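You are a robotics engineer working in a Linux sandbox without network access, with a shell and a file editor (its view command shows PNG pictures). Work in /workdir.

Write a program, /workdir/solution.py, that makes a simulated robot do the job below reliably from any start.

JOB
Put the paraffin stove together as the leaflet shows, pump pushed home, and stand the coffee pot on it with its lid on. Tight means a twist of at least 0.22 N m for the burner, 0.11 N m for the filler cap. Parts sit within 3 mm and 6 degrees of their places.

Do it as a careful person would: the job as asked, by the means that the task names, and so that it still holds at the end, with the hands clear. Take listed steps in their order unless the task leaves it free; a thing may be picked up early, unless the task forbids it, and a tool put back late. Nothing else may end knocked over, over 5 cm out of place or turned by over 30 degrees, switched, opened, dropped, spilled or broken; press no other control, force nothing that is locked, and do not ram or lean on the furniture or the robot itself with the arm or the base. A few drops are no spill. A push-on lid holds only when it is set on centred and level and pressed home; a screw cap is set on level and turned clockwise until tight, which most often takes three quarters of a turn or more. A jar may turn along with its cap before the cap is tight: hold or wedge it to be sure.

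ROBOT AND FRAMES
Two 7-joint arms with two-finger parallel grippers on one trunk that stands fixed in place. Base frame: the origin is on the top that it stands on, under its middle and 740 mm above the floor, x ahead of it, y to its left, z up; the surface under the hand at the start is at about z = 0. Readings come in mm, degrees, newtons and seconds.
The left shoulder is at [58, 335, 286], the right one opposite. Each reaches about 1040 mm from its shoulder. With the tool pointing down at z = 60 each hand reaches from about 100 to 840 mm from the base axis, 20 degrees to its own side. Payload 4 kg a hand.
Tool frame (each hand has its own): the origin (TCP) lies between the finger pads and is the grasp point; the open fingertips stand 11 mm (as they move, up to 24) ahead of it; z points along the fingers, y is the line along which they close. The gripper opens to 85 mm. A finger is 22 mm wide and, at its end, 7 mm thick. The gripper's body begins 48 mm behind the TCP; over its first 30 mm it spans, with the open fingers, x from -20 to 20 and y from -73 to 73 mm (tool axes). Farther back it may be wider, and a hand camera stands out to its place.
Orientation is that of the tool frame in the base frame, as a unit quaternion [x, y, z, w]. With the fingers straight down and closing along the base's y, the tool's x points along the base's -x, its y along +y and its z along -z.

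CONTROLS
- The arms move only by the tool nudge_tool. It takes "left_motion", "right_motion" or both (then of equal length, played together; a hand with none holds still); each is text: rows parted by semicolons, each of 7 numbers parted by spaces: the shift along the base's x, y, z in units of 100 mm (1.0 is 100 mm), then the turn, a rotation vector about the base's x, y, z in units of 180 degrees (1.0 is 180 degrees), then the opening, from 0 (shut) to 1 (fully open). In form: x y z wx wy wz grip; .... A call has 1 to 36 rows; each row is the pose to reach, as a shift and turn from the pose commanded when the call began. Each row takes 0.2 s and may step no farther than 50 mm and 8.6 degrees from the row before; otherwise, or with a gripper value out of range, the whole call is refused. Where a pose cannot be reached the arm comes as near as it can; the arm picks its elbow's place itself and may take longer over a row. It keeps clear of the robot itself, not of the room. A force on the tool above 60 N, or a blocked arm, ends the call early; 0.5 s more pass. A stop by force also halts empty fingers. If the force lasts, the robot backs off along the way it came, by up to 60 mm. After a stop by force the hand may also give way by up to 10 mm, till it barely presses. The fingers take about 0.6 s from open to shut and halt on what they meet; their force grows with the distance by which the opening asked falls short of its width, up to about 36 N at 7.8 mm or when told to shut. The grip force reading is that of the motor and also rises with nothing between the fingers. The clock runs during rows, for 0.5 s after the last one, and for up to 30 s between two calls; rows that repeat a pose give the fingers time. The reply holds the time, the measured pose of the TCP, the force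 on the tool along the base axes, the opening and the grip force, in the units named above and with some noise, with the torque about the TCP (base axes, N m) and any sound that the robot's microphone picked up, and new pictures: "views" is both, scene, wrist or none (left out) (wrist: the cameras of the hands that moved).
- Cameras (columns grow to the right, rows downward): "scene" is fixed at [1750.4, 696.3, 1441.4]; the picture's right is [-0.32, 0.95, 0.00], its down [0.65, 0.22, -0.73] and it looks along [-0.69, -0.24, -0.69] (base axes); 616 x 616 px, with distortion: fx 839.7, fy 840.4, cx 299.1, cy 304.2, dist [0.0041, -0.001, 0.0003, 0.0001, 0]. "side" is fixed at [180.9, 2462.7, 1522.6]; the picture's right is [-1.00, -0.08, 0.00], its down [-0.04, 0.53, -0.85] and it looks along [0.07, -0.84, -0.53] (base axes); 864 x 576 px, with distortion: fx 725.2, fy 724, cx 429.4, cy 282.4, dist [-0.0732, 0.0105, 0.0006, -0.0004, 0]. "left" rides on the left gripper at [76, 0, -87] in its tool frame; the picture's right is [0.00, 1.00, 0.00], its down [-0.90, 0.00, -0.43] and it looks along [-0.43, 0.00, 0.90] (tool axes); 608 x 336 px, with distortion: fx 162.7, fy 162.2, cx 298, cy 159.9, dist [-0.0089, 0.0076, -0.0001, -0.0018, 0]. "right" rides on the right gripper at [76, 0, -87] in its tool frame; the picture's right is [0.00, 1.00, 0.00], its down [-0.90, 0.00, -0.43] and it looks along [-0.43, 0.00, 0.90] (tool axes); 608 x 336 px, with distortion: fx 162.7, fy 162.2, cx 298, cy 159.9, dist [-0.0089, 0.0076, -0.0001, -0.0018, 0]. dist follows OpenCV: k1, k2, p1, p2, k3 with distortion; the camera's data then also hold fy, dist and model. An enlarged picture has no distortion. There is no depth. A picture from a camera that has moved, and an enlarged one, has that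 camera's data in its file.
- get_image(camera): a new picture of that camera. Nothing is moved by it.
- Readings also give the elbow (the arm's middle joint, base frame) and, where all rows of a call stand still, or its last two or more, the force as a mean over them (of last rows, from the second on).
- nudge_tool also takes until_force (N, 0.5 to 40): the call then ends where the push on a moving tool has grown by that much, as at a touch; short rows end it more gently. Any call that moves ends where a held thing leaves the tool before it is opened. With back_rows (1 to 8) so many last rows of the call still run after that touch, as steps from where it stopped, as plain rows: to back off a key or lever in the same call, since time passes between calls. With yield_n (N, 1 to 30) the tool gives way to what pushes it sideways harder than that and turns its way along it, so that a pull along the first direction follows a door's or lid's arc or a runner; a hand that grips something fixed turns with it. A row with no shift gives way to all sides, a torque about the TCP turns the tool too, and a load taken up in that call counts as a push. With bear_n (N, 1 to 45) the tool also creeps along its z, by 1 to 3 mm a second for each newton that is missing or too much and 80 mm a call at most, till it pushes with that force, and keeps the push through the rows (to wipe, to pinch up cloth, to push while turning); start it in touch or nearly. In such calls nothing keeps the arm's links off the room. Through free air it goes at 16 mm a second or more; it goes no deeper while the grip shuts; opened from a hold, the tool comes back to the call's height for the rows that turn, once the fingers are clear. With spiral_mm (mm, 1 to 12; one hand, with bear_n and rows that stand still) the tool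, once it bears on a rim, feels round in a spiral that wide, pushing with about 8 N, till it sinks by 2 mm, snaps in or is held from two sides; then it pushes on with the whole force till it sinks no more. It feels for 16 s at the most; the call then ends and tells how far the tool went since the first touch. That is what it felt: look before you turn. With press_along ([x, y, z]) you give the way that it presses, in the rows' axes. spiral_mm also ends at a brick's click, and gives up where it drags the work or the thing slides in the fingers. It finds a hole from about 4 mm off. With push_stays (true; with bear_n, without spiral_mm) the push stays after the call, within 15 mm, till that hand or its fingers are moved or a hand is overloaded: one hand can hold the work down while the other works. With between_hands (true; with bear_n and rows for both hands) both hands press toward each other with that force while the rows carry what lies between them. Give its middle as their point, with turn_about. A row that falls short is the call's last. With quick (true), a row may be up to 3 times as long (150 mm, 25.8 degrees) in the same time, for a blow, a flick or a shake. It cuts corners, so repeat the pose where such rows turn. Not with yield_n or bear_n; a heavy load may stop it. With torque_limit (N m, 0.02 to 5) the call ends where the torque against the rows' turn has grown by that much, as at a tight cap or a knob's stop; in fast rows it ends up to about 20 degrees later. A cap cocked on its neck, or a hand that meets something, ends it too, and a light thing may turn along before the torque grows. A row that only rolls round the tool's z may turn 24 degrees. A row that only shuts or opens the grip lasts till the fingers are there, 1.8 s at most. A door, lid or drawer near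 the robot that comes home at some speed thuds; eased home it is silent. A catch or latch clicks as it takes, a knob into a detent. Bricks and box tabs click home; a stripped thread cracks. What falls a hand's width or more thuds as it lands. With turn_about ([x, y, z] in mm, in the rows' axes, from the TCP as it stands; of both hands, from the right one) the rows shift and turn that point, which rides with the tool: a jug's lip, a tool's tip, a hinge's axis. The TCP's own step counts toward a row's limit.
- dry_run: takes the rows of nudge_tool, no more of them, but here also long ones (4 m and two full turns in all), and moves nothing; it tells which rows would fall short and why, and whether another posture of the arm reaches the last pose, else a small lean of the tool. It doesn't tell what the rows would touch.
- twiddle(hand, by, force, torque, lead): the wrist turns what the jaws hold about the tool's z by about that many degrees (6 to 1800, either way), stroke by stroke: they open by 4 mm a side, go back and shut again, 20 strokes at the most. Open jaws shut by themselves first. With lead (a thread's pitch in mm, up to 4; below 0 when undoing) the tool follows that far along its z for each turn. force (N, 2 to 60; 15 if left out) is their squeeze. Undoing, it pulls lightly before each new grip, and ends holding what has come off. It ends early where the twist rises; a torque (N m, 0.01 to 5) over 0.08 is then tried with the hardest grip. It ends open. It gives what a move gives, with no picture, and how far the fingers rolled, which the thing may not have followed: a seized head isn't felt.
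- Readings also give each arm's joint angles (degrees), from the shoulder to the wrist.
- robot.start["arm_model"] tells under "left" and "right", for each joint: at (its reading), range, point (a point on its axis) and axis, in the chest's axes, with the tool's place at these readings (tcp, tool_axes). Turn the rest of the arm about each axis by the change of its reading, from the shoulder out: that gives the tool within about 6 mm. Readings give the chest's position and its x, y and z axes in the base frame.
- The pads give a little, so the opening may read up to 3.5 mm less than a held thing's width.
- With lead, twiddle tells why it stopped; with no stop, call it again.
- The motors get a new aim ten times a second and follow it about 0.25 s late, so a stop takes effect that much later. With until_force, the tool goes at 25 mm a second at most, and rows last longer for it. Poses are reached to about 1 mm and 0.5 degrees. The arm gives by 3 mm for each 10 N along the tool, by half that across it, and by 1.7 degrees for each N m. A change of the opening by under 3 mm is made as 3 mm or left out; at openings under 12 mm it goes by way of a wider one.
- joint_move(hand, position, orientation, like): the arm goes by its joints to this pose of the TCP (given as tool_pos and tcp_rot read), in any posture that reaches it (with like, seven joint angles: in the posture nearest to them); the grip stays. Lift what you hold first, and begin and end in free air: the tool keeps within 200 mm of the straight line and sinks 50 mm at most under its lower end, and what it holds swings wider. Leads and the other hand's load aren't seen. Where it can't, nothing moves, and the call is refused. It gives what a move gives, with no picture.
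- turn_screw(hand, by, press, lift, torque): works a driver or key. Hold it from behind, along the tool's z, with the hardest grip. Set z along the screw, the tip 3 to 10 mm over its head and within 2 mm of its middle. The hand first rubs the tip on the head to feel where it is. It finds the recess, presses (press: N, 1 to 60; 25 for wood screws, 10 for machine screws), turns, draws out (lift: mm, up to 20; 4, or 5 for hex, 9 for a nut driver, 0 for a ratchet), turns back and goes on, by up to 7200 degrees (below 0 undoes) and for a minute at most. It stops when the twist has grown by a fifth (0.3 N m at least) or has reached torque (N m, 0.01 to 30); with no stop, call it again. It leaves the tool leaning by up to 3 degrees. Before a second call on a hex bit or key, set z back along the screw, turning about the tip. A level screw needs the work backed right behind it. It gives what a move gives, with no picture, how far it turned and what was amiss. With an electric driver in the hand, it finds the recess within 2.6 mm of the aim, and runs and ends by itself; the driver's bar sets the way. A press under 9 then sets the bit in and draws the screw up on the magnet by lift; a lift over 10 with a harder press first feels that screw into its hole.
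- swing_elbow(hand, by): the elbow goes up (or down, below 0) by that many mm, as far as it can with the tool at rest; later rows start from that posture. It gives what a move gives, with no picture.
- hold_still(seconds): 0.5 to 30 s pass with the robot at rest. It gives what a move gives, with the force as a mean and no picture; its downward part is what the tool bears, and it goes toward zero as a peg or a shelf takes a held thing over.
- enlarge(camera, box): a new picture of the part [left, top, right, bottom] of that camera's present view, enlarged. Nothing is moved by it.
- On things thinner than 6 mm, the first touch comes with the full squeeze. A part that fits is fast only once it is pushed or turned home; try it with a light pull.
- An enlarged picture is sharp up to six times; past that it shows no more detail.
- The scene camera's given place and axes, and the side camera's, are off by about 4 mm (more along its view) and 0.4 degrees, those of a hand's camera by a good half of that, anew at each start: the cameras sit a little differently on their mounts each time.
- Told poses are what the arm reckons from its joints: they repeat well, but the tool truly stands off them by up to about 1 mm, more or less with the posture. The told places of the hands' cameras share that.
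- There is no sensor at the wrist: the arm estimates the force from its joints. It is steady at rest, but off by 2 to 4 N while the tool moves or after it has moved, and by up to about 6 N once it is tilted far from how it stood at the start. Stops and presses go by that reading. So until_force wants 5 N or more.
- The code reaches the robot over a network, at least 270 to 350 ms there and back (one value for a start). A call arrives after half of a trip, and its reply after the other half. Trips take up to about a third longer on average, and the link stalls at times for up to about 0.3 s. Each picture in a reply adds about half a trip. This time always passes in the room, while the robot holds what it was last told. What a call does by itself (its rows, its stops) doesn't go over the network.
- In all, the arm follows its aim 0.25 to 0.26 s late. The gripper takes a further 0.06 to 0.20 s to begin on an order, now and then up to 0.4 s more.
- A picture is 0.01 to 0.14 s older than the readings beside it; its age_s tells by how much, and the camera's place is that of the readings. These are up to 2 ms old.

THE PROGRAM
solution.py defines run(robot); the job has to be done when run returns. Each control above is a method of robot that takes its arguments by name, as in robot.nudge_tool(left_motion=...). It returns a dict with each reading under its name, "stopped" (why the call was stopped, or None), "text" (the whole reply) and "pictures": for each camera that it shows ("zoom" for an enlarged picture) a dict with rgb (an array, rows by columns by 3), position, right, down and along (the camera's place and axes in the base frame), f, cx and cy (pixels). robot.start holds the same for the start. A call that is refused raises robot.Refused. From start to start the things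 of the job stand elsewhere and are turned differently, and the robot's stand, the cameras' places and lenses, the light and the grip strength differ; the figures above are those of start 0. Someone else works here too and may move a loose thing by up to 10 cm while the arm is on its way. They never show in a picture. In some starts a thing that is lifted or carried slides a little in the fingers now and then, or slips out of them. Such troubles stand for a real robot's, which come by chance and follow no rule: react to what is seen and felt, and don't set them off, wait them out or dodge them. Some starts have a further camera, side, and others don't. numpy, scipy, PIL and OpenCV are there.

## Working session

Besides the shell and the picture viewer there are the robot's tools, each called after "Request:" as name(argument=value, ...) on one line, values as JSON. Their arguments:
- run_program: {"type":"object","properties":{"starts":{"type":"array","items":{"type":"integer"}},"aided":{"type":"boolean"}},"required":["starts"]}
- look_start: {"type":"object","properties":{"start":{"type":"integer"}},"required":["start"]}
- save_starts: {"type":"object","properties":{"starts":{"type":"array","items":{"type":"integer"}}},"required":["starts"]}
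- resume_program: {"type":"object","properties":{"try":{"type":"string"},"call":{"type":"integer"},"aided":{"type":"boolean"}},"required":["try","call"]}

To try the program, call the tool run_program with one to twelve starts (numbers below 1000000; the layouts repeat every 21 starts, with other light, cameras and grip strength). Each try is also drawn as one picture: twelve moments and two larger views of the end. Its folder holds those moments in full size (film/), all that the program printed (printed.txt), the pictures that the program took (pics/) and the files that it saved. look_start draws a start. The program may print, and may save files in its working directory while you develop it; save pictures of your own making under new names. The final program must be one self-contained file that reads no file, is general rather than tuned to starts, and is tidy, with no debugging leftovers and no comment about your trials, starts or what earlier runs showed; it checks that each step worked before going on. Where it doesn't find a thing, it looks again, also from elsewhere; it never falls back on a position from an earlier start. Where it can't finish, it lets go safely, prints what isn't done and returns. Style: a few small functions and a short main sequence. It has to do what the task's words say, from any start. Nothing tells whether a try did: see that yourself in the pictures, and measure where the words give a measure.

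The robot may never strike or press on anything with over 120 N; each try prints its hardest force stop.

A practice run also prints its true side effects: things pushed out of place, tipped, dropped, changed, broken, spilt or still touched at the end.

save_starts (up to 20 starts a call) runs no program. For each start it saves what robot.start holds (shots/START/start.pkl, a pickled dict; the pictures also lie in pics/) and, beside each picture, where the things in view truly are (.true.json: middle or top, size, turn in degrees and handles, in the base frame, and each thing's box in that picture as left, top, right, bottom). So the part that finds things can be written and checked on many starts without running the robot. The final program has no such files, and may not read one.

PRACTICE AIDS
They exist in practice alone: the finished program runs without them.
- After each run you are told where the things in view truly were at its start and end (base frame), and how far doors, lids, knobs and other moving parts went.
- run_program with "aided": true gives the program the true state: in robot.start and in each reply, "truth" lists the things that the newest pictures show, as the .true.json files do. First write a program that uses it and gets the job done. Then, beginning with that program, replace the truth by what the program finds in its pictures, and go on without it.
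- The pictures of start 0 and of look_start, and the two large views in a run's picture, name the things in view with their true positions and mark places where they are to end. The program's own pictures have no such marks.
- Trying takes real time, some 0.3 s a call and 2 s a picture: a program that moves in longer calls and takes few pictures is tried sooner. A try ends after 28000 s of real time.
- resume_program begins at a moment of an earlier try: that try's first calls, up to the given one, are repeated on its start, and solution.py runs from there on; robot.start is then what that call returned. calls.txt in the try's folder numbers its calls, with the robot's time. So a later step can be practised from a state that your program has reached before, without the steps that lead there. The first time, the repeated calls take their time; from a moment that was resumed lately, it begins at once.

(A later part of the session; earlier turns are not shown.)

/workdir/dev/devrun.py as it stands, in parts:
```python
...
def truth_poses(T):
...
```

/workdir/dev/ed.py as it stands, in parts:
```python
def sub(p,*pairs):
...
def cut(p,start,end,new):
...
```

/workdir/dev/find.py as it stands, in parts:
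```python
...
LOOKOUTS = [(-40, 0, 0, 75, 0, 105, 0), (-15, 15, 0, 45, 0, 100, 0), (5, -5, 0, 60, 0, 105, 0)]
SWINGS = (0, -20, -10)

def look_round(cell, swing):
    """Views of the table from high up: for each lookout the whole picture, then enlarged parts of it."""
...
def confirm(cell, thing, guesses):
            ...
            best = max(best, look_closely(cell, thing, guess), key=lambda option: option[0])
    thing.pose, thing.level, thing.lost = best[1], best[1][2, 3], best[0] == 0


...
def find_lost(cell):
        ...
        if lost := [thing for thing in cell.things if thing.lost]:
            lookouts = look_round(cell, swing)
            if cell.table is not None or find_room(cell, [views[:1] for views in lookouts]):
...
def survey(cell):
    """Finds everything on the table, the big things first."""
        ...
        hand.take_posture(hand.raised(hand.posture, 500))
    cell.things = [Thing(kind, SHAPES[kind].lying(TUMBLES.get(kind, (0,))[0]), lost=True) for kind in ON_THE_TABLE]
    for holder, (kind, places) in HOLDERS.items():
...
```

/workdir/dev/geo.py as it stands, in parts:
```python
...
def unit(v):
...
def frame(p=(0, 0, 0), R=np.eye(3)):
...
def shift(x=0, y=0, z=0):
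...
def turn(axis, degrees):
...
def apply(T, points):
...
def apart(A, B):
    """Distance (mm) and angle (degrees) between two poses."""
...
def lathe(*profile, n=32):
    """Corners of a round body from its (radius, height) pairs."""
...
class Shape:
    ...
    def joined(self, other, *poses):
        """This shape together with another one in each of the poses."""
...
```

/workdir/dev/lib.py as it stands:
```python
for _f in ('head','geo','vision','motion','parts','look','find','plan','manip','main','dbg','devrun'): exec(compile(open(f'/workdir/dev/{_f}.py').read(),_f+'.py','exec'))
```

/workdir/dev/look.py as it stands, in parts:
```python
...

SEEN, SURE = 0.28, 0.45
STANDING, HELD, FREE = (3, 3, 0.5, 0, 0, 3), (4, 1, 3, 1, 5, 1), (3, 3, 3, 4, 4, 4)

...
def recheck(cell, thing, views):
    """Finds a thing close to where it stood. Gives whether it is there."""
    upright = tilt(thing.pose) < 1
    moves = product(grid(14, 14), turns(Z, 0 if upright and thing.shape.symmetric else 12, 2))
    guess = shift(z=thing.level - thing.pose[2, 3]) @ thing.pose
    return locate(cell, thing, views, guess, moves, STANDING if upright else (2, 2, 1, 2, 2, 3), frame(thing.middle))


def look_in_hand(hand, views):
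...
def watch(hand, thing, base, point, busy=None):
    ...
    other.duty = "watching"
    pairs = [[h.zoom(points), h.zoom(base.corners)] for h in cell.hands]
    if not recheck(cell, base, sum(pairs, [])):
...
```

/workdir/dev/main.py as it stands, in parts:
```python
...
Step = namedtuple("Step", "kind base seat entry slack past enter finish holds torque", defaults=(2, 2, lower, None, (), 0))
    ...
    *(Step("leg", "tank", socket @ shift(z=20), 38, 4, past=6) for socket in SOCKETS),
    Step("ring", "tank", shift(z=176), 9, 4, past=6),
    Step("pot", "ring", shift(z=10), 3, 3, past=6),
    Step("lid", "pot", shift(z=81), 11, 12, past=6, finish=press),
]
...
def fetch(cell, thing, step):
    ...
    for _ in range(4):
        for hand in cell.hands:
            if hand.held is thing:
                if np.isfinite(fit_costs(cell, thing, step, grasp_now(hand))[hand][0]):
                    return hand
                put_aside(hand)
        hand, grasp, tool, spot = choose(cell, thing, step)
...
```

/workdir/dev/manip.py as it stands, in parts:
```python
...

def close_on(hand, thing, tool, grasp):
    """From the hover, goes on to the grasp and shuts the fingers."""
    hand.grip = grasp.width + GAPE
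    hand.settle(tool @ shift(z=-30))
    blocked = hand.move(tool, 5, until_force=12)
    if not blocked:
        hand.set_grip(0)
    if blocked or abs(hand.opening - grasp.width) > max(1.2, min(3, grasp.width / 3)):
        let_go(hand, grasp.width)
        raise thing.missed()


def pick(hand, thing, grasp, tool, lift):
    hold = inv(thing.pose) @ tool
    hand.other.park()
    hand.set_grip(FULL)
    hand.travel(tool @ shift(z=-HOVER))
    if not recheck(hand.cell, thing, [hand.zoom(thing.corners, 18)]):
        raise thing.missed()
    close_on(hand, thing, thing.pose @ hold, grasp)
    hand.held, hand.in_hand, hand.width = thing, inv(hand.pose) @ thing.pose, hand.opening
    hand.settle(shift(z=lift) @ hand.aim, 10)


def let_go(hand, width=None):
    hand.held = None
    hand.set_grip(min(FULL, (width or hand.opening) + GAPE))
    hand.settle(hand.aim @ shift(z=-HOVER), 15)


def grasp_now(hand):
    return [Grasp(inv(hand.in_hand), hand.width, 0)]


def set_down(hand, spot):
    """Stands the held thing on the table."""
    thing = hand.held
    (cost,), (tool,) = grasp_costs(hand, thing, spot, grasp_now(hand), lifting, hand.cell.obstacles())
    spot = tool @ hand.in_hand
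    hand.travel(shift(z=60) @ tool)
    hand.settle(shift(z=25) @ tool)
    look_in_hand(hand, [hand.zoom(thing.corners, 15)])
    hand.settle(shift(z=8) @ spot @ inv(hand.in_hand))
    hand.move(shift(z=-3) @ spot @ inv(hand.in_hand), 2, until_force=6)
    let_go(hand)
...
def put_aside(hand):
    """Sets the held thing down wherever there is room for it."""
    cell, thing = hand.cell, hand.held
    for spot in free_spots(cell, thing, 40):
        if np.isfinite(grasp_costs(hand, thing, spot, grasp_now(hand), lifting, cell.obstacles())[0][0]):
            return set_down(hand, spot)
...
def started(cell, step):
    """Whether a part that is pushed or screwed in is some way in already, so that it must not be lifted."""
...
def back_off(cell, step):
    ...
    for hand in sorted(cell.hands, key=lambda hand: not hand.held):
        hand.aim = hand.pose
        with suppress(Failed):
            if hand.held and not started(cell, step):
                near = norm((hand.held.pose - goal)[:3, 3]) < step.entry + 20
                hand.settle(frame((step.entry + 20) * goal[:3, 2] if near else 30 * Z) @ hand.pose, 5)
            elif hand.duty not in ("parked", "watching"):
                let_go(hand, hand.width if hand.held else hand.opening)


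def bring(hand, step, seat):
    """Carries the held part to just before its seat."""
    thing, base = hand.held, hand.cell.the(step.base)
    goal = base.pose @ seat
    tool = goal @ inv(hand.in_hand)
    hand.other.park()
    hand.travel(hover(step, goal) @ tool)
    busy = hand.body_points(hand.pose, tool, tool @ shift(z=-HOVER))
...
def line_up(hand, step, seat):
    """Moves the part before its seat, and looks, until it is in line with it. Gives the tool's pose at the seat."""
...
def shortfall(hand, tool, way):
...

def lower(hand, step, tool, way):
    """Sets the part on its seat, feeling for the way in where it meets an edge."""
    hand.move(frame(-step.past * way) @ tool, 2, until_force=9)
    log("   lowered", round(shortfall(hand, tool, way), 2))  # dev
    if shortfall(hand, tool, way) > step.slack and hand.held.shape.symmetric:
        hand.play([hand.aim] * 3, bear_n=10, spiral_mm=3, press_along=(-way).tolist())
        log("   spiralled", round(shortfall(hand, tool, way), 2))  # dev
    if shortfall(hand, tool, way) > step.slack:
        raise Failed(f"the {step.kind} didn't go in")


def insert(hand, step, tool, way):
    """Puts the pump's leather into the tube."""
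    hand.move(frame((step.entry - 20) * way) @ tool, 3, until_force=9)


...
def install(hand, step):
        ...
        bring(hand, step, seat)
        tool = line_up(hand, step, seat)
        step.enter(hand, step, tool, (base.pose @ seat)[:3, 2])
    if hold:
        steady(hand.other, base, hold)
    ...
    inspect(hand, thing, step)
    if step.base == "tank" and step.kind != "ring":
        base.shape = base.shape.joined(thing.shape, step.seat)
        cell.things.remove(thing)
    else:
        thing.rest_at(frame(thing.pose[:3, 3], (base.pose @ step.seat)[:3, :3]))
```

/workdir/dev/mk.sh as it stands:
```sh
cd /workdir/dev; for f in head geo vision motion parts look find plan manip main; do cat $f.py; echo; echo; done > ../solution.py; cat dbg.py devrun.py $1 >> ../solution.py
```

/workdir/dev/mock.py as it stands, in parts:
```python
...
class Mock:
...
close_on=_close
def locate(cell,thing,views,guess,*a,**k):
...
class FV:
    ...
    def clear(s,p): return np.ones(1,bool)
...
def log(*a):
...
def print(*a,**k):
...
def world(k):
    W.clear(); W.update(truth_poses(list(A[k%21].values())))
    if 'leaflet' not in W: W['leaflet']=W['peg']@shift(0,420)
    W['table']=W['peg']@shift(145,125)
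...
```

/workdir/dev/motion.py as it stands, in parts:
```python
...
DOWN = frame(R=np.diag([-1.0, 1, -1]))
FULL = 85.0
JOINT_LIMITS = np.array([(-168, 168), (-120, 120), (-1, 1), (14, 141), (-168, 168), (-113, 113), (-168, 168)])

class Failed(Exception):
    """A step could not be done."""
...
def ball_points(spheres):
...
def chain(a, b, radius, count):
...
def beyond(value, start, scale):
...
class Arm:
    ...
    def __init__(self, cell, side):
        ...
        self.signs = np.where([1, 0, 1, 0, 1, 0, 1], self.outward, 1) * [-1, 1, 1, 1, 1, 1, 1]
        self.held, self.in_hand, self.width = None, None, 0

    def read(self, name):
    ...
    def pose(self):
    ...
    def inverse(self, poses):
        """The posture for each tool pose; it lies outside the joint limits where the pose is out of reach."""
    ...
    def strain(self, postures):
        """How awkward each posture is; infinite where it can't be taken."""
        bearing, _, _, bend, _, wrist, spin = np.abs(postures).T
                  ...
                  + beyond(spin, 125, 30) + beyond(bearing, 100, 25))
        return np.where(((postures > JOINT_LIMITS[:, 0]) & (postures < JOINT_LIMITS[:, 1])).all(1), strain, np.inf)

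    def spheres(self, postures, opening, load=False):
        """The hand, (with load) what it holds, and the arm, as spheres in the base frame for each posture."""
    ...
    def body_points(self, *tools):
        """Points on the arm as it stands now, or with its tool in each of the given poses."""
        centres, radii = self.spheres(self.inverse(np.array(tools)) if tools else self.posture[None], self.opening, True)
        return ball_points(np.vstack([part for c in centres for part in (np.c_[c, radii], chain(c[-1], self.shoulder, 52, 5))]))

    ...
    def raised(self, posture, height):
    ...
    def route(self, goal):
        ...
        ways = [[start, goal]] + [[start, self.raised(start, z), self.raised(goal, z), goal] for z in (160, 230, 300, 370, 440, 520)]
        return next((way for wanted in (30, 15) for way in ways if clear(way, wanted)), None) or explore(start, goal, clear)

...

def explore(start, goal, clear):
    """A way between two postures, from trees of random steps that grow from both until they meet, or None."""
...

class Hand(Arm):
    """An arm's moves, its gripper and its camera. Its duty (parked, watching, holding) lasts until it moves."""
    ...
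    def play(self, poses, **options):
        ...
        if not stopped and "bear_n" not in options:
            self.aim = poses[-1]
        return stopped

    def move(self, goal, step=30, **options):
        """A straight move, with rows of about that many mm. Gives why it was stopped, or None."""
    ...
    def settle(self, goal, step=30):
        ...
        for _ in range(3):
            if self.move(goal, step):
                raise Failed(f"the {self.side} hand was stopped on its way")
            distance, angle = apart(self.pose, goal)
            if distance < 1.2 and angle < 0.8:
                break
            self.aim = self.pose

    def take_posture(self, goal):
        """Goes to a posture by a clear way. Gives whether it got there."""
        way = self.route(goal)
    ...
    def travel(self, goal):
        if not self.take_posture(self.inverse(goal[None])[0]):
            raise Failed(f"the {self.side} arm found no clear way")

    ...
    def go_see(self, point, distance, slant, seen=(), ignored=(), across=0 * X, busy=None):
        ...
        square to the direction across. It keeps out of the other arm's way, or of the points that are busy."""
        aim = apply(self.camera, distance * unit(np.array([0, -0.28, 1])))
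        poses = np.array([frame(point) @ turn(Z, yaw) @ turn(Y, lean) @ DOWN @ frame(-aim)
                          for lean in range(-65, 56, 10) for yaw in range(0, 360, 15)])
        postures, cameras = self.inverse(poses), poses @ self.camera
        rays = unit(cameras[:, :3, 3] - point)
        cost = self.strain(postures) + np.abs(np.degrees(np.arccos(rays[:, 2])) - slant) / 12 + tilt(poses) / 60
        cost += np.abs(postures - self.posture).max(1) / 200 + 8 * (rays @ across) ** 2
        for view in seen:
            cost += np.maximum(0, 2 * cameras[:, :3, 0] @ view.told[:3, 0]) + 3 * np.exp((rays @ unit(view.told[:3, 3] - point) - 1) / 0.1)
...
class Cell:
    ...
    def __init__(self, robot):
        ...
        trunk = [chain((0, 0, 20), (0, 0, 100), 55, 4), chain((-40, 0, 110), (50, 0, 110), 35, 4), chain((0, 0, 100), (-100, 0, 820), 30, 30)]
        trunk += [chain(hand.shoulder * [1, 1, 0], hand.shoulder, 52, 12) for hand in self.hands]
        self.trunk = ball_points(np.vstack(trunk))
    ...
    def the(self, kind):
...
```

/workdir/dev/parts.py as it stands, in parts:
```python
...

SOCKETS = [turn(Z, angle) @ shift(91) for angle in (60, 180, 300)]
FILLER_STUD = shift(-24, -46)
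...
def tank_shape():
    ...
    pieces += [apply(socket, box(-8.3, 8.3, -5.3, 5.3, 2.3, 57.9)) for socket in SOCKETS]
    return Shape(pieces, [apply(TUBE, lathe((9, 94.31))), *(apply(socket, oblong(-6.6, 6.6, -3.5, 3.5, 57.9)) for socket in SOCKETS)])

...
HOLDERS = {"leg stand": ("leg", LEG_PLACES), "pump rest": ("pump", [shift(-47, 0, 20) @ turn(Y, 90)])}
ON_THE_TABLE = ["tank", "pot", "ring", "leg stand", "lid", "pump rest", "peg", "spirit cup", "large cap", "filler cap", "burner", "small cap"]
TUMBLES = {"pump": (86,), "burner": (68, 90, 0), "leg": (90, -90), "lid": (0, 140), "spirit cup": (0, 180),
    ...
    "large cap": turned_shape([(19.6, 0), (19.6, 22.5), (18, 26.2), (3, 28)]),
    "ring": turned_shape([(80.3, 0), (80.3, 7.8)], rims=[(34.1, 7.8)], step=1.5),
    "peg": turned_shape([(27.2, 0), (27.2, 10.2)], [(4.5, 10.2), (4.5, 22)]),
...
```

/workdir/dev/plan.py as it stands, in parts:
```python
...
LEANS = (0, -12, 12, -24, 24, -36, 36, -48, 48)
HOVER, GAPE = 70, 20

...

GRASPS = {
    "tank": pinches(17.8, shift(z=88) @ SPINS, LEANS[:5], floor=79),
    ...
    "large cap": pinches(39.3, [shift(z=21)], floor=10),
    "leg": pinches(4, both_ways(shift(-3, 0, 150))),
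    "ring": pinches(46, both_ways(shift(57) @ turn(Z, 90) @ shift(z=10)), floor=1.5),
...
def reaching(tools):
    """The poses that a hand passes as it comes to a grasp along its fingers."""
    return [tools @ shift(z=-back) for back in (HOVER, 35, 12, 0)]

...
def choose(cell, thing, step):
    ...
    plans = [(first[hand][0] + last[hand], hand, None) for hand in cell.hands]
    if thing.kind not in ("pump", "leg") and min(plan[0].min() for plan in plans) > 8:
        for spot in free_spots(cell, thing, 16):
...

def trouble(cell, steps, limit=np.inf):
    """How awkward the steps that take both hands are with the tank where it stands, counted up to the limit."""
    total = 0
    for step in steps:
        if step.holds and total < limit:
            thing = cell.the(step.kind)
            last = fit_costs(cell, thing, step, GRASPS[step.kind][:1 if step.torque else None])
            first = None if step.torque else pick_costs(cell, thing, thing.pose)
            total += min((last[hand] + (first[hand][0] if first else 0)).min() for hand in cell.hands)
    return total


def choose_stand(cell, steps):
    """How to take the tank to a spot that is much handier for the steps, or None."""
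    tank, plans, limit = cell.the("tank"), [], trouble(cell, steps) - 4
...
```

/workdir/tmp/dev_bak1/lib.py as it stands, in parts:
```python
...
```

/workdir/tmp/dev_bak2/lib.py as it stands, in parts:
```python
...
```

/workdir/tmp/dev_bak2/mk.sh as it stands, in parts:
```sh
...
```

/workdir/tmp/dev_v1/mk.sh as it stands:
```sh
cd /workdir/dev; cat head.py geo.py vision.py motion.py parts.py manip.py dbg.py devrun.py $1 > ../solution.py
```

```bash
cd /workdir && cat > tmp/edit1.py <<'EOF'
exec(open('/workdir/dev/ed.py').read())
sub('parts.py',
 ('turned_shape([(80.3, 0), (80.3, 7.8)], rims=[(34.1, 7.8)], step=1.5)', 'turned_shape([(80.3, 0), (80.3, 8), (78.3, 10)], rims=[(36, 10)], step=1.5)'),
 ('shift(91) for angle', 'shift(91.1) for angle'),
 ('lathe((9, 94.31))', 'lathe((10, 94.31))'))
sub('motion.py',
 ('JOINT_LIMITS = np.array([(-168, 168), (-120, 120), (-1, 1), (14, 141), (-168, 168), (-113, 113), (-168, 168)])',
  'JOINT_LIMITS = np.array([(-173, 173), (-124, 124), (-173, 173), (10, 144), (-173, 173), (-116, 116), (-173, 173)])\nLINK_ROOM = 68'),
 ('self.held, self.in_hand, self.width = None, None, 0', 'self.held, self.in_hand, self.as_taken, self.width = None, None, None, 0\n        self.trail, self.snags = [], []'),
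 ('''"""How awkward each posture is; infinite where it can't be taken."""''', '''"""How awkward each posture is; infinite where it can't be taken or the arm has twice failed to take it."""'''),
 ('''        return np.where(((postures > JOINT_LIMITS[:, 0]) & (postures < JOINT_LIMITS[:, 1])).all(1), strain, np.inf)
''', '''        excess = np.maximum(JOINT_LIMITS[:, 0] - postures, postures - JOINT_LIMITS[:, 1]).max(1)
        snags = sum(np.abs(postures - snag).max(1) < 8 for snag in self.snags)
        return np.where((excess < 0) & (snags < 2), strain + beyond(excess, -8, 1.5) + 6 * snags, np.inf)

    def snagged(self, goal, what):
        self.snags.append(self.inverse(goal[None])[0])
        return Failed(f"the {self.side} hand {what}")
'''),
 ('''        """Points on the arm as it stands now, or with its tool in each of the given poses."""''', '''        """Points round the arm as it stands now, or with its tool in each of the given poses."""'''),
 ('''        return ball_points(np.vstack([part for c in centres for part in (np.c_[c, radii], chain(c[-1], self.shoulder, 52, 5))]))''',
  '''        radii = np.where(radii > 45, LINK_ROOM, radii)
        return ball_points(np.vstack([part for c in centres for part in (np.c_[c, radii], chain(c[-1], self.shoulder, LINK_ROOM, 5))]))'''),
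 ('chain(hand.shoulder * [1, 1, 0], hand.shoulder, 52, 12)', 'chain(hand.shoulder * [1, 1, 0], hand.shoulder, LINK_ROOM, 12)'),
 ('or explore(start, goal, clear)', 'or explore(start, goal, self.trail[:-9:-1], clear)'),
 ('''            self.aim = pose
        return True
''', '''            self.aim = pose
        self.trail += corners
        return True
'''),
 ('''            raise Failed(f"the {self.side} arm found no clear way")''', '''            raise self.snagged(goal, "found no clear way")'''),
 ('''            if self.move(goal, step):
                raise Failed(f"the {self.side} hand was stopped on its way")
            distance, angle = apart(self.pose, goal)
            if distance < 1.2 and angle < 0.8:
                break
            self.aim = self.pose
''', '''            if self.move(goal, step):
                raise self.snagged(goal, "was stopped on its way")
            distance, angle = apart(self.pose, goal)
            if distance < 1.2 and angle < 0.8:
                return
            self.aim = self.pose
        if distance > 3 or angle > 2:
            raise self.snagged(goal, "didn't get where it should")
'''),
 ('''        aim = apply(self.camera, distance * unit(np.array([0, -0.28, 1])))
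        poses = np.array([frame(point) @ turn(Z, yaw) @ turn(Y, lean) @ DOWN @ frame(-aim)
                          for lean in range(-65, 56, 10) for yaw in range(0, 360, 15)])
''', '''        aims = apply(self.camera, np.outer([distance, 1.5 * distance], unit(np.array([0, -0.28, 1]))))
        poses = product(frame(point) @ product(SPINS, turns(Y, 60, 10)), np.array([turn(Y, -5) @ DOWN @ frame(-aim) for aim in aims]))
'''),
 ('''        cost += np.abs(postures - self.posture).max(1) / 200 + 8 * (rays @ across) ** 2
''', '''        cost += np.abs(postures - self.posture).max(1) / 200 + 8 * (rays @ across) ** 2 + np.resize([0, 2], len(poses))
'''),
)
cut('motion.py', 'def explore(', 'class Hand(Arm)', '''def explore(start, goal, trail, clear):
    """A way between two postures, or None: trees of random steps grow from the goal and from the trail that led to the start."""
    trees, random, weights = ([[start]], [[goal]]), np.random.default_rng(0), [1, 1, 0, 1, 0.5, 0.5, 0.2]
    for posture in trail:
        if clear([trees[0][-1][-1], posture]):
            trees[0].append(trees[0][-1] + [posture])
    for i in range(1500):
        tree, other = trees[i % 2], trees[1 - i % 2]
        aim = random.uniform((-120, -30, 0, 30, -80, 15, -160), (120, 60, 0, 135, 80, 110, 160))
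        if i % 4 > 1:
            aim = np.clip(random.normal(tree[random.integers(len(tree))][-1], (25, 15, 0, 15, 25, 25, 40)), *0.97 * JOINT_LIMITS.T)
        branch = min(tree, key=lambda way: norm((way[-1] - aim) * weights))
        tip = branch[-1] + (aim - branch[-1]) * min(1, random.uniform(5, 50) / norm((aim - branch[-1]) * weights))
        if clear([branch[-1], tip]):
            tree.append(branch + [tip])
            nearest = min(other, key=lambda way: norm((way[-1] - tip) * weights))
            if clear([tip, nearest[-1]]):
                return shortened((branch + [tip] + nearest[::-1])[::-1 if i % 2 else 1], clear)
    return None


def shortened(way, clear):
    """The way without the corners that can be cut."""
    if len(way) < 3:
        return way
    return way[:1] + shortened(way[next((k for k in range(len(way) - 1, 1, -1) if clear([way[0], way[k]])), 1):], clear)


''')
sub('look.py',
 ('SEEN, SURE = 0.28, 0.45', 'SEEN, FOUND, SURE = 0.28, 0.34, 0.45'),
 ('STANDING, HELD, FREE = (3, 3, 0.5, 0, 0, 3), (4, 1, 3, 1, 5, 1), (3, 3, 3, 4, 4, 4)',
  'STANDING, LYING, FREE = (3, 3, 0.5, 0, 0, 3), (2, 2, 1, 2, 2, 3), (3, 3, 3, 4, 4, 4)\nHELD, HELD_FLAT = (4, 1, 3, 1, 5, 1), (4, 0, 3, 0, 5, 0)'),
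 ('''    moves = product(grid(14, 14), turns(Z, 0 if upright and thing.shape.symmetric else 12, 2))
    guess = shift(z=thing.level - thing.pose[2, 3]) @ thing.pose
    return locate(cell, thing, views, guess, moves, STANDING if upright else (2, 2, 1, 2, 2, 3), frame(thing.middle))
''', '''    turnable = not (upright and thing.shape.symmetric)
    spread = np.multiply(STANDING if upright else LYING, [1, 1, 1, 1, 1, turnable])
    guess = shift(z=thing.level - thing.pose[2, 3]) @ thing.pose
    return locate(cell, thing, views, guess, product(grid(14, 14), turns(Z, 12 * turnable, 2)), spread, frame(thing.middle))
'''),
 ('''    thing = hand.held
    moves = product(grid(x=14, z=14), turns(Y, 24, 1.5 if thing.kind in ("leg", "pump") else 4))
    if not locate(hand.cell, thing, views, thing.pose, moves, HELD, hand.pose):
''', '''    """Finds how the held thing has slid and turned between the pads. The first view is the hand's own."""
    thing, tool = hand.held, views[0].pose @ inv(hand.camera @ hand.mount)
    guess, spread = (tool @ hand.as_taken, HELD_FLAT) if thing.kind == "leg" else (thing.pose, HELD)
    moves = product(grid(x=14, z=14), turns(Y, 24, 1.5 if thing.kind in ("leg", "pump") else 4))
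    if not locate(hand.cell, thing, views, guess, moves, spread, tool):
'''),
 ('h.zoom(base.corners)] for h in cell.hands]', 'h.zoom(base.corners)] for h in (hand, other)]'))
sub('find.py',
 ('SWINGS = (0, -20, -10)', 'SWINGS = (0, 35, -20, 60, 18)'),
 ('''    for hand in cell.hands:
        hand.other.park()
        for bearing''', '''    for hand in cell.hands:
        hand.take_posture(hand.raised(hand.posture, 500))
    for hand in cell.hands:
        hand.other.park()
        for bearing'''),
 ('''    thing.pose, thing.level, thing.lost = best[1], best[1][2, 3], best[0] == 0
''', '''    thing.lost = best[0] < FOUND
    if not thing.lost:
        thing.rest_at(best[1])
'''),
 ('lookouts = look_round(cell, swing)', 'lookouts = look_round(cell, swing if cell.wall is not None else -abs(swing) / 3)'),
 ('''    for hand in cell.hands:
        hand.take_posture(hand.raised(hand.posture, 500))
    cell.things = [''', '''    cell.things = ['''))
sub('plan.py',
 ('HOVER, GAPE = 70, 20', 'HOVER, NEAR, GAPE = 70, 42, 20'),
 ('for back in (HOVER, 35, 12, 0)]', 'for back in (HOVER, NEAR, 20, 8, 0)]'),
 ('''    "leg": pinches(4, both_ways(shift(-3, 0, 150))),''', '''    "leg": leg_grasps(),'''),
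 ('''GRASPS = {''', '''def leg_grasps():
    """By the knee, best with the camera on the outside, where it sees the foot."""
    knee = shift(-3, 0, 150)
    return [g._replace(cost=g.cost + 3) for g in pinches(4, [knee])] + pinches(4, [knee @ turn(Z, 180)])


GRASPS = {'''))
cut('plan.py', 'def trouble(', 'def choose_stand', '''def trouble(cell, steps, limit=np.inf):
    """How awkward the steps that leave little choice of grasp are with the tank where it stands, counted up to the limit."""
    total, legs = 0, (thing for thing in cell.things if thing.kind == "leg")
    for step in steps:
        if (step.holds or step.kind == "leg") and total < limit:
            thing = cell.the(step.kind) if step.holds else next(legs)
            last = fit_costs(cell, thing, step, GRASPS[step.kind][:1 if step.torque else None])
            first = None if step.torque else pick_costs(cell, thing, thing.pose)
            cost = min(100, *((last[hand] + (first[hand][0] if first else 0)).min() for hand in cell.hands))
            total += cost if step.holds else max(0, cost - 8)
    return total


''')
cut('manip.py', 'def close_on(', 'def grasp_now', '''def close_on(hand, thing, tool, grasp):
    """From close by, goes on to the grasp and shuts the fingers."""
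    hand.settle(tool @ shift(z=-NEAR))
    hand.move(tool, 5, until_force=12)
    arrived = apart(hand.pose, tool)[0] < 3
    if arrived:
        hand.set_grip(0)
    if not arrived or abs(hand.opening - grasp.width) > max(1.2, min(3, grasp.width / 3)):
        let_go(hand, grasp.width)
        thing.lost = True
        raise hand.snagged(tool, f"missed the {thing.kind}")


def pick(hand, thing, grasp, tool, lift):
    """Takes the thing, keeping it in view as the hand comes near, and lifts it."""
    hold = inv(thing.pose) @ tool
    hand.other.park()
    hand.set_grip(FULL)
    hand.travel(tool @ shift(z=-HOVER))
    for _ in range(4):
        if not recheck(hand.cell, thing, [hand.zoom(thing.corners, 18)]):
            raise thing.missed()
        near = thing.pose @ hold @ shift(z=-NEAR)
        if apart(hand.pose, near)[0] < 2.5:
            break
        hand.set_grip(grasp.width + GAPE)
        hand.settle(near)
    close_on(hand, thing, thing.pose @ hold, grasp)
    hand.held, hand.in_hand, hand.as_taken, hand.width = thing, inv(hand.pose) @ thing.pose, inv(hold), hand.opening
    hand.settle(shift(z=lift) @ hand.aim, 10)


def let_go(hand, width=None):
    hand.held = None
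    hand.set_grip(min(FULL, (width or hand.opening) + GAPE))
    hand.move(hand.aim @ shift(z=-HOVER), 15)


''')
sub('manip.py',
 ('''    hand.settle(shift(z=25) @ tool)
    look_in_hand(hand, [hand.zoom(thing.corners, 15)])
    hand.settle(shift(z=8) @ spot @ inv(hand.in_hand))
''', '''    hand.settle(shift(z=35) @ tool)
    look_in_hand(hand, [hand.zoom(thing.corners, 15)])
    hand.settle(shift(z=30) @ spot @ inv(hand.in_hand))
'''),
 ('''    """Sets the held thing down wherever there is room for it."""
    cell, thing = hand.cell, hand.held
    for spot in free_spots(cell, thing, 40):
''', '''    """Sets the held thing back, or down wherever there is room for it."""
    cell, thing = hand.cell, hand.held
    for spot in [thing.rest, *(() if thing.kind in IN_HOLDERS else free_spots(cell, thing, 40))]:
'''),
 ('''        hand.aim = hand.pose
        with suppress(Failed):
            if hand.held and not started(cell, step):
                near = norm((hand.held.pose - goal)[:3, 3]) < step.entry + 20
                hand.settle(frame((step.entry + 20) * goal[:3, 2] if near else 30 * Z) @ hand.pose, 5)
            elif hand.duty not in ("parked", "watching"):
                let_go(hand, hand.width if hand.held else hand.opening)
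''', '''        hand.aim = hand.pose
        if hand.duty in ("parked", "watching") or hand.pose[2, 3] > 380:
            continue
        with suppress(Failed):
            if hand.held and not started(cell, step):
                near = norm((hand.held.pose - goal)[:3, 3]) < step.entry + 20
                hand.move(frame((step.entry + 20) * goal[:3, 2] if near else 30 * Z) @ hand.pose, 5)
            else:
                let_go(hand, hand.width if hand.held else hand.opening)
'''),
 ('''    goal = base.pose @ seat
    hand.settle(frame((step.entry + 3) * goal[:3, 2]) @ goal @ inv(hand.in_hand))
    return goal @ inv(hand.in_hand)
''', '''    return base.pose @ seat @ inv(hand.in_hand)
'''),
 ('''    """Puts the pump's leather into the tube."""
    hand.move(frame((step.entry - 20) * way) @ tool, 3, until_force=9)
''', '''    """Puts the pump's leather into the tube. Gives the tool's pose at the seat."""
    hand.settle(frame((step.entry + 3) * way) @ tool)
    hand.move(frame((step.entry - 20) * way) @ tool, 3, until_force=9)
    return tool
'''),
 ('''        tool = line_up(hand, step, seat)
        step.enter(hand, step, tool, (base.pose @ seat)[:3, 2])
''', '''        tool = step.enter(hand, step, line_up(hand, step, seat), (base.pose @ seat)[:3, 2])
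'''),
 ('''    if step.base == "tank" and step.kind != "ring":
        base.shape = base.shape.joined(thing.shape, step.seat)
        cell.things.remove(thing)
    else:
        thing.rest_at(frame(thing.pose[:3, 3], (base.pose @ step.seat)[:3, :3]))
''', '''    if step.kind == "pot":
        thing.rest_at(frame(thing.pose[:3, 3], (base.pose @ step.seat)[:3, :3]))
    else:
        base.shape = base.shape.joined(thing.shape, inv(base.pose) @ thing.pose if step.kind in ("leg", "ring") else step.seat)
        cell.things.remove(thing)
'''))
cut('manip.py', 'def lower(', 'def insert(', '''def lower(hand, step, tool, way):
    """Sets the part on its seat; where it meets an edge, it is tried a little to each side. Gives the tool's pose at the seat."""
    for aside in (0 * X, *apply(turn(Z, 30), 2 * SPINS[::4, :3, 0])):
        aim = frame(aside) @ tool
        hand.settle(frame((step.entry + 3) * way) @ aim)
        hand.move(frame(-step.past * way) @ aim, 2, until_force=9)
        log("   lowered", round(shortfall(hand, aim, way), 2))  # dev
        if shortfall(hand, aim, way) <= step.slack:
            return aim
        hand.move(frame((step.entry + 3) * way) @ aim, 5)
    raise Failed(f"the {step.kind} didn't go in")


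''')
sub('manip.py', ('apply(turn(Z, 30), 2 * SPINS[::4, :3, 0])', '2 * SPINS[::4, :3, 0]'))
sub('plan.py', ('if thing.kind not in ("pump", "leg") and', 'if thing.kind not in IN_HOLDERS and'))
sub('parts.py', ('ON_THE_TABLE = [', 'IN_HOLDERS = [kind for kind, _ in HOLDERS.values()]\nON_THE_TABLE = ['))
sub('main.py',
 ('''    Step("ring", "tank", shift(z=176), 9, 4, past=6),
    Step("pot", "ring", shift(z=10), 3, 3, past=6),
''', '''    Step("ring", "tank", shift(z=176), 9, 4, past=0.5),
    Step("pot", "tank", shift(z=186), 3, 3, past=0.5),
'''))
EOF
python3 tmp/edit1.py
(OMP_NUM_THREADS=1 timeout 550 python3 dev/mock.py 3 6 1 0 2 4 5 > tmp/mockA.txt 2>&1 &  OMP_NUM_THREADS=1 timeout 550 python3 dev/mock.py 7 8 9 10 11 12 13 > tmp/mockB.txt 2>&1; wait); cat tmp/mockA.txt tmp/mockB.txt
```

```text
3 131s 246 T13.0 L6.2> |pum L2.0 |fil R3.3 |spi L0.5 |bur L6.0 |sma L1.5 |lar R1.2 |leg L1.0 |leg R0.5 |leg R0.3 |rin L0.5 |pot L0.7 |lid L0.5
6 43s 226 T8.9 |pum R4.8 |fil R3.5 |spi R0.5 |bur L8.8> R2.3 |sma R1.3 |lar R0.9 |leg L1.9 |leg L4.1 |leg L6.3i |rin L0.5 |pot L0.7 |lid L0.5
1 91s 231 T13.6 R6.5> |pum L2.0 |fil L3.1 |spi L0.5 |bur L8.9> L2.4 |sma L1.2 |lar R0.6 |leg L6.4i |leg L2.9 |leg L1.6 |rin L1.8 |pot L0.7 |lid R1.0
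0 37s 226 T8.7 |pum R4.9 [25,0.3] |fil L6.4> L2.0 |spi R0.5 |bur L15.2> L2.2 |sma R1.0 |lar R1.3 |leg L0.7 |leg L0.8 |leg L2.1 |rin L0.5 |pot L0.7 |lid L0.5
2 88s 238 T107.1 L6.4> |pum L2.0 |fil R2.0 |spi R1.3 |bur L9.4> L2.4 |sma L1.0 |lar L0.6 |leg L1.0 |leg R0.4 |leg L0.6 |rin L0.5 |pot L0.7 |lid L0.5
4 106s 255 T14.3 L6.1> |pum L1.9 |fil R2.2 |spi R0.5 |bur L9.5> R2.3 |sma L1.7 |lar L0.6 |leg L0.4 |leg L0.5 |leg L0.3 |rin L0.5 |pot L0.7 |lid L1.1
5 39s 226 T6.2 |pum R2.3 |fil L2.0 |spi L0.5 [55,0.6] |bur L26.3> L2.2 |sma R1.0 |lar R0.6 |leg L0.8 |leg L1.0 |leg L6.3i |rin L0.5 |pot L0.7 |lid L0.5
7 30s 259 T7.1 |pum L2.1 |fil R4.2 |spi L0.5 |bur L6.1 |sma L1.0 |lar R0.6 |leg L1.3 |leg L1.2 |leg L0.8 |rin L0.5 |pot R0.7 |lid R0.5
8 103s 247 T115.8 R6.5> |pum L2.6 |fil L3.5 |spi R1.0 |bur L8.8> R2.0 |sma L1.0 |lar L0.8 |leg L0.5 |leg L3.1 |leg L0.7 |rin L0.5 |pot L0.7 [75,0.9] |lid L0.5
9 47s 234 T7.5 |pum R3.7 |fil R2.5 |spi R2.4 |bur R14.5> L2.2 |sma R1.0 |lar R0.6 |leg L0.4 |leg L1.2 |leg L0.3 |rin L0.5 |pot L8.1> L0.7 |lid L0.5
10 49s 293 T10.4 |pum R6.4 |fil R3.1 |spi R0.7 |bur L12.7> R2.4 |sma L1.7 |lar L0.6 |leg L2.2 |leg L1.6 |leg L1.2 |rin R1.7 |pot R0.8 |lid L0.5
11 35s 219 T7.2 |pum L3.2 |fil R3.2 |spi R0.5 |bur L8.4 |sma L1.0 |lar L0.6 |leg L1.0 [55,0.6] |leg L0.9 |leg L0.6 |rin L0.5 |pot R0.7 [75,0.9] |lid R0.5
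12 65s 103 T5.6 |pum R2.0 |fil Linf FAILED(neither hand can take the filler cap to its place) |fil Linf FAILED(neither hand can take the filler cap to its place) |fil Linf FAILED(neither hand can take the filler cap to its place) |fil Linf FAILED(neither hand can take the filler cap to its place) |fil Linf FAILED(neither hand can take the filler cap to its place) |fil Linf FAILED(neither hand can take the filler cap to its place) STOPPED: THE FILLER CAP COULD NOT BE FITTED. NOT FITTED: FILLER CAP, S
13 84s 233 T13.7 |pum L9.8 |fil R2.1 |spi R0.5 |bur R26.3> L2.2 |sma R1.7 |lar R0.7 |leg L0.7 |leg R1.3 |leg L0.9 |rin L0.5 |pot L19.9 |lid L1.1
```

```bash
cd /workdir && cat > tmp/q1.py <<'EOF'
import sys
src=open('/workdir/dev/mock.py').read().split("if __name__=='__main__'")[0]
exec(src)
k=int(sys.argv[1]); kind=sys.argv[2]
RNG=np.random.default_rng(k); world(k); cell=Cell(Mock(k)); survey(cell)
t=cell.the(kind); print(show(t.pose),'wall',cell.wall.round(2))
for o in cell.things:
    if o is not t: print('  ',o.kind,cKDTree(apply(o.pose,o.shape.skin)).query(apply(t.pose,t.shape.skin))[0].min().round(),end=';')
print()
for h in cell.hands:
    gr=GRASPS[kind]; tools=product(t.variants(t.pose),np.array([g.pose for g in gr])); way=lifting(tools)
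    st=np.array([h.inverse(p) for p in way]); strain=np.max([h.strain(p) for p in st],0)
    gap=np.min([h.clearance(p,cell.obstacles(t),gr[0].width+GAPE) for p in st],0)
    ok=np.isfinite(strain); print(h.side,'reach',ok.sum(),'best gaps',np.sort(gap[ok])[::-1][:6].round(1), 'ptp ok',(~(np.ptp(st,axis=0)>[50,50,50,50,50,50,150]).any(1)&ok).sum())
    for i in np.argsort(-np.where(ok,gap,-99))[:3]:
        c,r=h.spheres(st[:,i],gr[0].width+GAPE); d,ix=cell.obstacles(t).query(c); g=d-r; a=np.unravel_index(g.argmin(),g.shape)
        print('   ',st[4,i].round(),strain[i].round(1),gap[i].round(1),'sphere r',r[a[1]],'at',c[a].round(),'pt',cell.obstacles(t).data[ix[a]].round())
EOF
OMP_NUM_THREADS=1 python3 tmp/q1.py 12 "filler cap" & OMP_NUM_THREADS=1 python3 tmp/q1.py 5 burner > tmp/o.txt; wait; cat tmp/o.txt
```

```text
[402.14 268.88   0.  ] ypr [-135.    0.    0.] wall [  0.   1. 470.]
   leaflet 23.0;   tank 175.0;   pot 560.0;   ring 396.0;   leg stand 193.0;   lid 281.0;   pump rest 516.0;   peg 346.0;   spirit cup 419.0;   large cap 157.0;   burner 467.0;   small cap 448.0;   leg 330.0;   leg 286.0;   leg 244.0;   pump 529.0;[726.11 361.     9.14] ypr [ 0. 68.  0.] wall [  0.71  -0.71 619.55]
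   leaflet 412.0;   tank 300.0;   pot 747.0;   ring 27.0;   leg stand 95.0;   lid 616.0;   pump rest 557.0;   peg 278.0;   spirit cup 428.0;   large cap 562.0;   filler cap 328.0;   small cap 661.0;   leg 118.0;   leg 168.0;   leg 218.0;   pump 561.0;Traceback (most recent call last):
  File "/workdir/tmp/q1.py", line 9, in <module>
    print()
    ~~~~~^^
  File "<string>", line 72, in print
IndexError: tuple index out of range
Traceback (most recent call last):
  File "/workdir/tmp/q1.py", line 9, in <module>
    print()
    ~~~~~^^
  File "<string>", line 72, in print
IndexError: tuple index out of range
```

```bash
cd /workdir && sed -i "s/^print()/print('')/" tmp/q1.py; OMP_NUM_THREADS=1 python3 tmp/q1.py 12 "filler cap" | tail -n +3 & OMP_NUM_THREADS=1 python3 tmp/q1.py 5 burner | tail -n +3 > tmp/o.txt; wait; cat tmp/o.txt
```

```text
left reach 167 best gaps [ -8.6  -8.6 -10.5 -10.5 -11.3 -11.5] ptp ok 157
    [ -41.   55.    0.  104.   39.   63. -163.] 1.3 -8.6 sphere r 10.0 at [369. 242.  46.] pt [370. 243.  47.]
    [-41.  55.   0. 104.  39.  63.  17.] 0.0 -8.6 sphere r 10.0 at [369. 242.  46.] pt [370. 243.  47.]
    [ -36.   47.    0.  111.   37.   51. -158.] 1.1 -10.5 sphere r 13.0 at [366. 245.  56.] pt [366. 248.  55.]
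right reach 123 best gaps [ -8.6  -8.6 -10.5 -10.5 -11.3 -11.5] ptp ok 123
    [  46.   57.    0.   96.  109.   33. -145.] 0.7 -8.6 sphere r 10.0 at [369. 242.  46.] pt [370. 243.  47.]
    [ 46.  57.   0.  96. 109.  33.  35.] 0.0 -8.6 sphere r 10.0 at [369. 242.  46.] pt [370. 243.  47.]
    [  50.   55.    0.   88.   71.   24. -104.] 0.4 -10.5 sphere r 13.0 at [366. 245.  56.] pt [366. 248.  55.]
left reach 7 best gaps [29.6 25.2 25.1 25.1 19.5 18.2] ptp ok 7
    [ -4.  69.   0.  40.  15.  69. -14.] 0.5 29.6 sphere r 3.5 at [755. 396.  32.] pt [739. 413.   8.]
    [ 3. 67.  0. 42. -0. 67.  3.] 0.4 25.2 sphere r 3.5 at [758. 398.  23.] pt [739. 413.   8.]
    [  9.  70.   0.  37. -15.  72.  19.] 0.8 25.1 sphere r 3.5 at [762. 397.  14.] pt [739. 413.   8.]
right reach 0 best gaps [] ptp ok 0
    [ 35.  97.   0.   0.  49. 136.  54.] inf -0.2 sphere r 3.5 at [365. 121.  73.] pt [364. 124.  72.]
    [ 34.  99.   0.   0.  61. 141.  61.] inf 11.9 sphere r 20.0 at [467. 110.  52.] pt [440. 126.  46.]
    [ 35.  94.   0.   0.  39. 130.  49.] inf -6.4 sphere r 10.0 at [421. 138.  72.] pt [421. 141.  70.]
```

```bash
cd /workdir && python3 - <<'EOF'
import pickle
A=pickle.load(open('/workdir/tmp/allth.pkl','rb'))
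for n in ('stove leaflet','filler cap','burner peg'): print(n,A[12].get(n))
print([k for k in A if 'stove leaflet' not in A[k]])
EOF
ls shots/12/pics; grep -l . tmp/mock*.txt
```

```text
stove leaflet None
filler cap {'name': 'filler cap', 'centre': [402.0, 269.0, 9.0], 'size': [27.0, 27.0, 18.0], 'yaw': -135.0, 'tilt': 0, 'foot_top_z': [0.0, 18.0], 'box': [355, 125, 367, 136]}
burner peg {'name': 'burner peg', 'centre': [305.0, -105.0, 12.0], 'size': [54.0, 54.0, 23.0], 'yaw': 0.0, 'tilt': 0, 'foot_top_z': [0.0, 23.0], 'box': [204, 79, 228, 103]}
[12, 19]
000_left.json
000_left.png
000_left.true.json
000_right.json
000_right.png
000_right.true.json
000_scene.json
000_scene.png
000_scene.true.json
tmp/mockA.txt
tmp/mockB.txt
tmp/mock_a.txt
tmp/mock_b.txt
```

```bash
cd /workdir && cat > tmp/q2.py <<'EOF'
exec(open('/workdir/dev/lib.py').read())
A=pickle.load(open('/workdir/tmp/allth.pkl','rb'))
for k in A:
    W=truth_poses(list(A[k].values()))
    if 'leaflet' in W:
        P=inv(W['peg'])@W['leaflet']; print(k,P[:2,3].round(),round(np.degrees(np.arctan2(P[1,0],P[0,0]))),end=' | ')
    else: print('\n',k,{n:(inv(W['peg'])@W[n])[:2,3].round().tolist() for n in W})
EOF
python3 tmp/q2.py; python3 dev/stack.py 1 shots/12/pics/000_scene.png shots/12/pics/000_left.png shots/19/pics/000_scene.png
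```

```text
0 [407. 431.] -4 | 1 [386. 420.] 1 | 2 [423. 424.] -8 | 3 [368. 397.] 5 | 4 [317. 426.] 1 | 5 [392. 429.] -5 | 6 [330. 445.] -2 | 7 [356. 439.] 0 | 8 [338. 444.] -1 | 9 [379. 399.] -1 | 10 [324. 421.] -1 | 11 [390. 438.] -3 | 
 12 {'tank': [159.0, 100.0], 'pump': [331.0, -122.0], 'pump rest': [379.0, -126.0], 'spirit cup': [335.0, -16.0], 'small cap': [140.0, -96.0], 'large cap': [243.0, 252.0], 'ring': [-136.0, -56.0], 'pot': [655.0, 71.0], 'lid': [363.0, 164.0], 'filler cap': [97.0, 374.0], 'burner': [-186.0, -70.0], 'peg': [0.0, 0.0], 'leg stand': [-98.0, 158.0]}
13 [404. 409.] -9 | 14 [464. 396.] 1 | 15 [326. 428.] -3 | 16 [382. 420.] 7 | 17 [415. 423.] -1 | 18 [391. 426.] 5 | 
 19 {'tank': [145.0, 70.0], 'pump': [320.0, -47.0], 'pump rest': [362.0, -24.0], 'spirit cup': [247.0, 259.0], 'small cap': [436.0, 187.0], 'large cap': [135.0, 267.0], 'ring': [-265.0, 167.0], 'pot': [628.0, 80.0], 'lid': [339.0, 143.0], 'filler cap': [-70.0, 38.0], 'burner': [-178.0, 130.0], 'peg': [0.0, 0.0], 'leg stand': [-28.0, 272.0]}
20 [391. 431.] 5 | 
```

View /workdir/tmp/m.png

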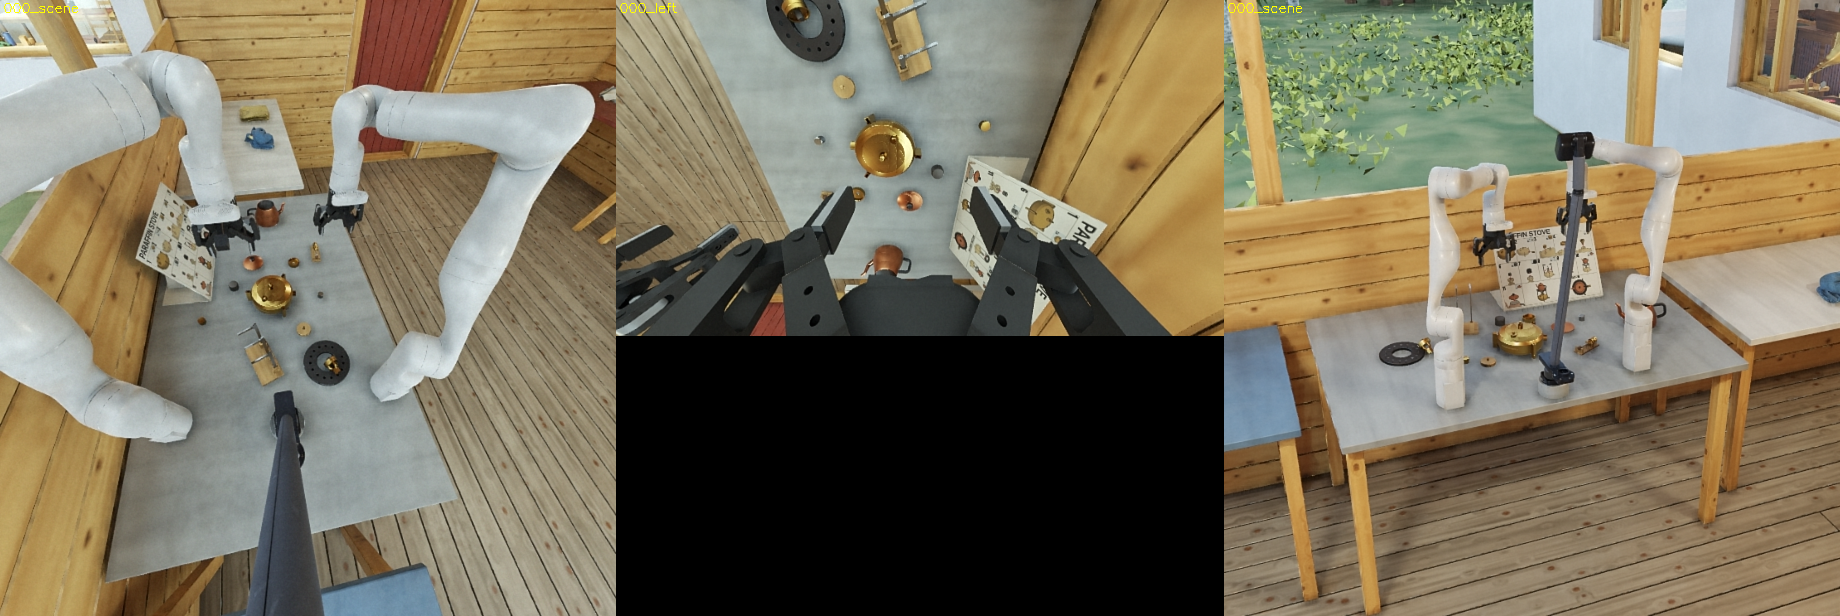

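```bash
cd /workdir && sed -i "s/W\['peg'\]@shift(0,420)/W['peg']@shift(400,420)/" dev/mock.py
(OMP_NUM_THREADS=1 timeout 560 python3 dev/mock.py 12 14 15 16 24 27 > tmp/mockA.txt 2>&1 &  OMP_NUM_THREADS=1 timeout 560 python3 dev/mock.py 17 18 19 20 34 26 > tmp/mockB.txt 2>&1; wait); cat tmp/mockA.txt tmp/mockB.txt
```

```text
12 54s 238 T5.6 |pum R2.0 |fil L2.8 |spi R0.5 |bur L11.7> R2.0 |sma L1.0 |lar L0.6 |leg L0.4 |leg L0.4 |leg L0.3 |rin L0.5 |pot R15.6> L0.7 |lid L0.5
14 94s 249 T14.9 R7.1> |pum L3.2 |fil R3.2 |spi R0.5 |bur L8.5> R2.0 |sma R1.0 |lar L0.6 |leg L1.4 |leg R3.2 |leg L0.9 |rin L0.5 |pot L0.7 |lid L0.5
15 113s 249 T12.7 L6.6> |pum L2.0 |fil L3.1 |spi R0.6 |bur L11.1> L2.1 |sma R1.6 |lar L0.8 |leg L1.6 |leg L1.5 |leg L1.6 |rin L0.6 |pot L0.7 |lid L0.5
16 148s 253 T12.4 R6.7> |pum L2.6 |fil R6.1> R2.0 |spi R0.5 |bur L15.0> R2.1 |sma L1.0 |lar L0.6 |leg L1.6 |leg L6.6 |leg L6.3i |rin L0.5 |pot L0.7 |lid R0.8
24 48s 255 T8.7 |pum L1.9 |fil L13.1> R4.2 |spi L0.5 |bur L12.0> L2.9 |sma L1.4 |lar R1.2 |leg R0.9 |leg L1.8 |leg R0.5 |rin L0.5 |pot L0.7 |lid L0.5
27 36s 230 T10.5 |pum L6.7 |fil R4.0 |spi R0.5 |bur L10.1> L2.2 |sma R1.4 |lar R0.6 |leg L6.4i |leg L7.6i |leg L6.3i |rin L0.5 |pot L0.7 |lid L0.5
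17 75s 250 T105.6 L8.7> |pum L3.4 [15,0.2] |fil R2.7 |spi L0.5 |bur L11.5> R2.7 |sma R1.2 |lar L0.6 |leg R0.4 |leg R0.4 |leg R2.0 |rin R0.5 |pot R0.7 |lid L0.5
18 105s 221 T105.2 L7.2> |pum L1.9 |fil R2.3 |spi L1.1 |bur R12.7> R2.9 |sma L1.0 |lar L0.6 |leg L1.4 |leg L1.3 |leg L2.8 |rin L0.5 |pot L4.8> L0.7 |lid L1.1
19 34s 227 T6.5 |pum L2.5 |fil R3.2 |spi R0.5 |bur L7.6 |sma R1.3 |lar L0.6 |leg R4.3 |leg R1.7 |leg R0.9 [55,0.6] |rin L0.5 |pot R0.7 |lid L0.5
20 85s 216 T108.7 L6.1> |pum L2.1 |fil R2.3 |spi L0.5 |bur R10.4> R2.1 |sma L1.0 |lar L0.6 |leg L0.5 |leg L0.4 |leg L0.9 |rin L0.5 |pot L1.3 |lid L0.8
34 121s 231 T104.0 R15.2> |pum R10.7 |fil R3.1 |spi R0.5 |bur R20.0> R2.6 |sma R1.7 |lar R0.6 |leg R1.2 |leg R1.1 |leg L0.7 |rin L1.0 |pot L17.8 |lid L2.9
26 35s 213 T9.1 |pum R2.9 |fil L4.3 |spi R0.5 |bur L5.5 |sma R1.0 |lar R0.6 |leg L0.7 |leg L0.8 |leg L2.5 |rin L0.5 |pot L0.8 |lid L0.5
```

```bash
cd /workdir && sh dev/mk.sh none.py && python3 -c "import ast;ast.parse(open('solution.py').read())" && rm -rf tmp/dev_bak3 && cp -r dev tmp/dev_bak3 && df -h /workdir | tail -1 && du -sh runs
```

```text
/dev/vda        252G  3.6G   78G   5% /
1.9G	runs
```

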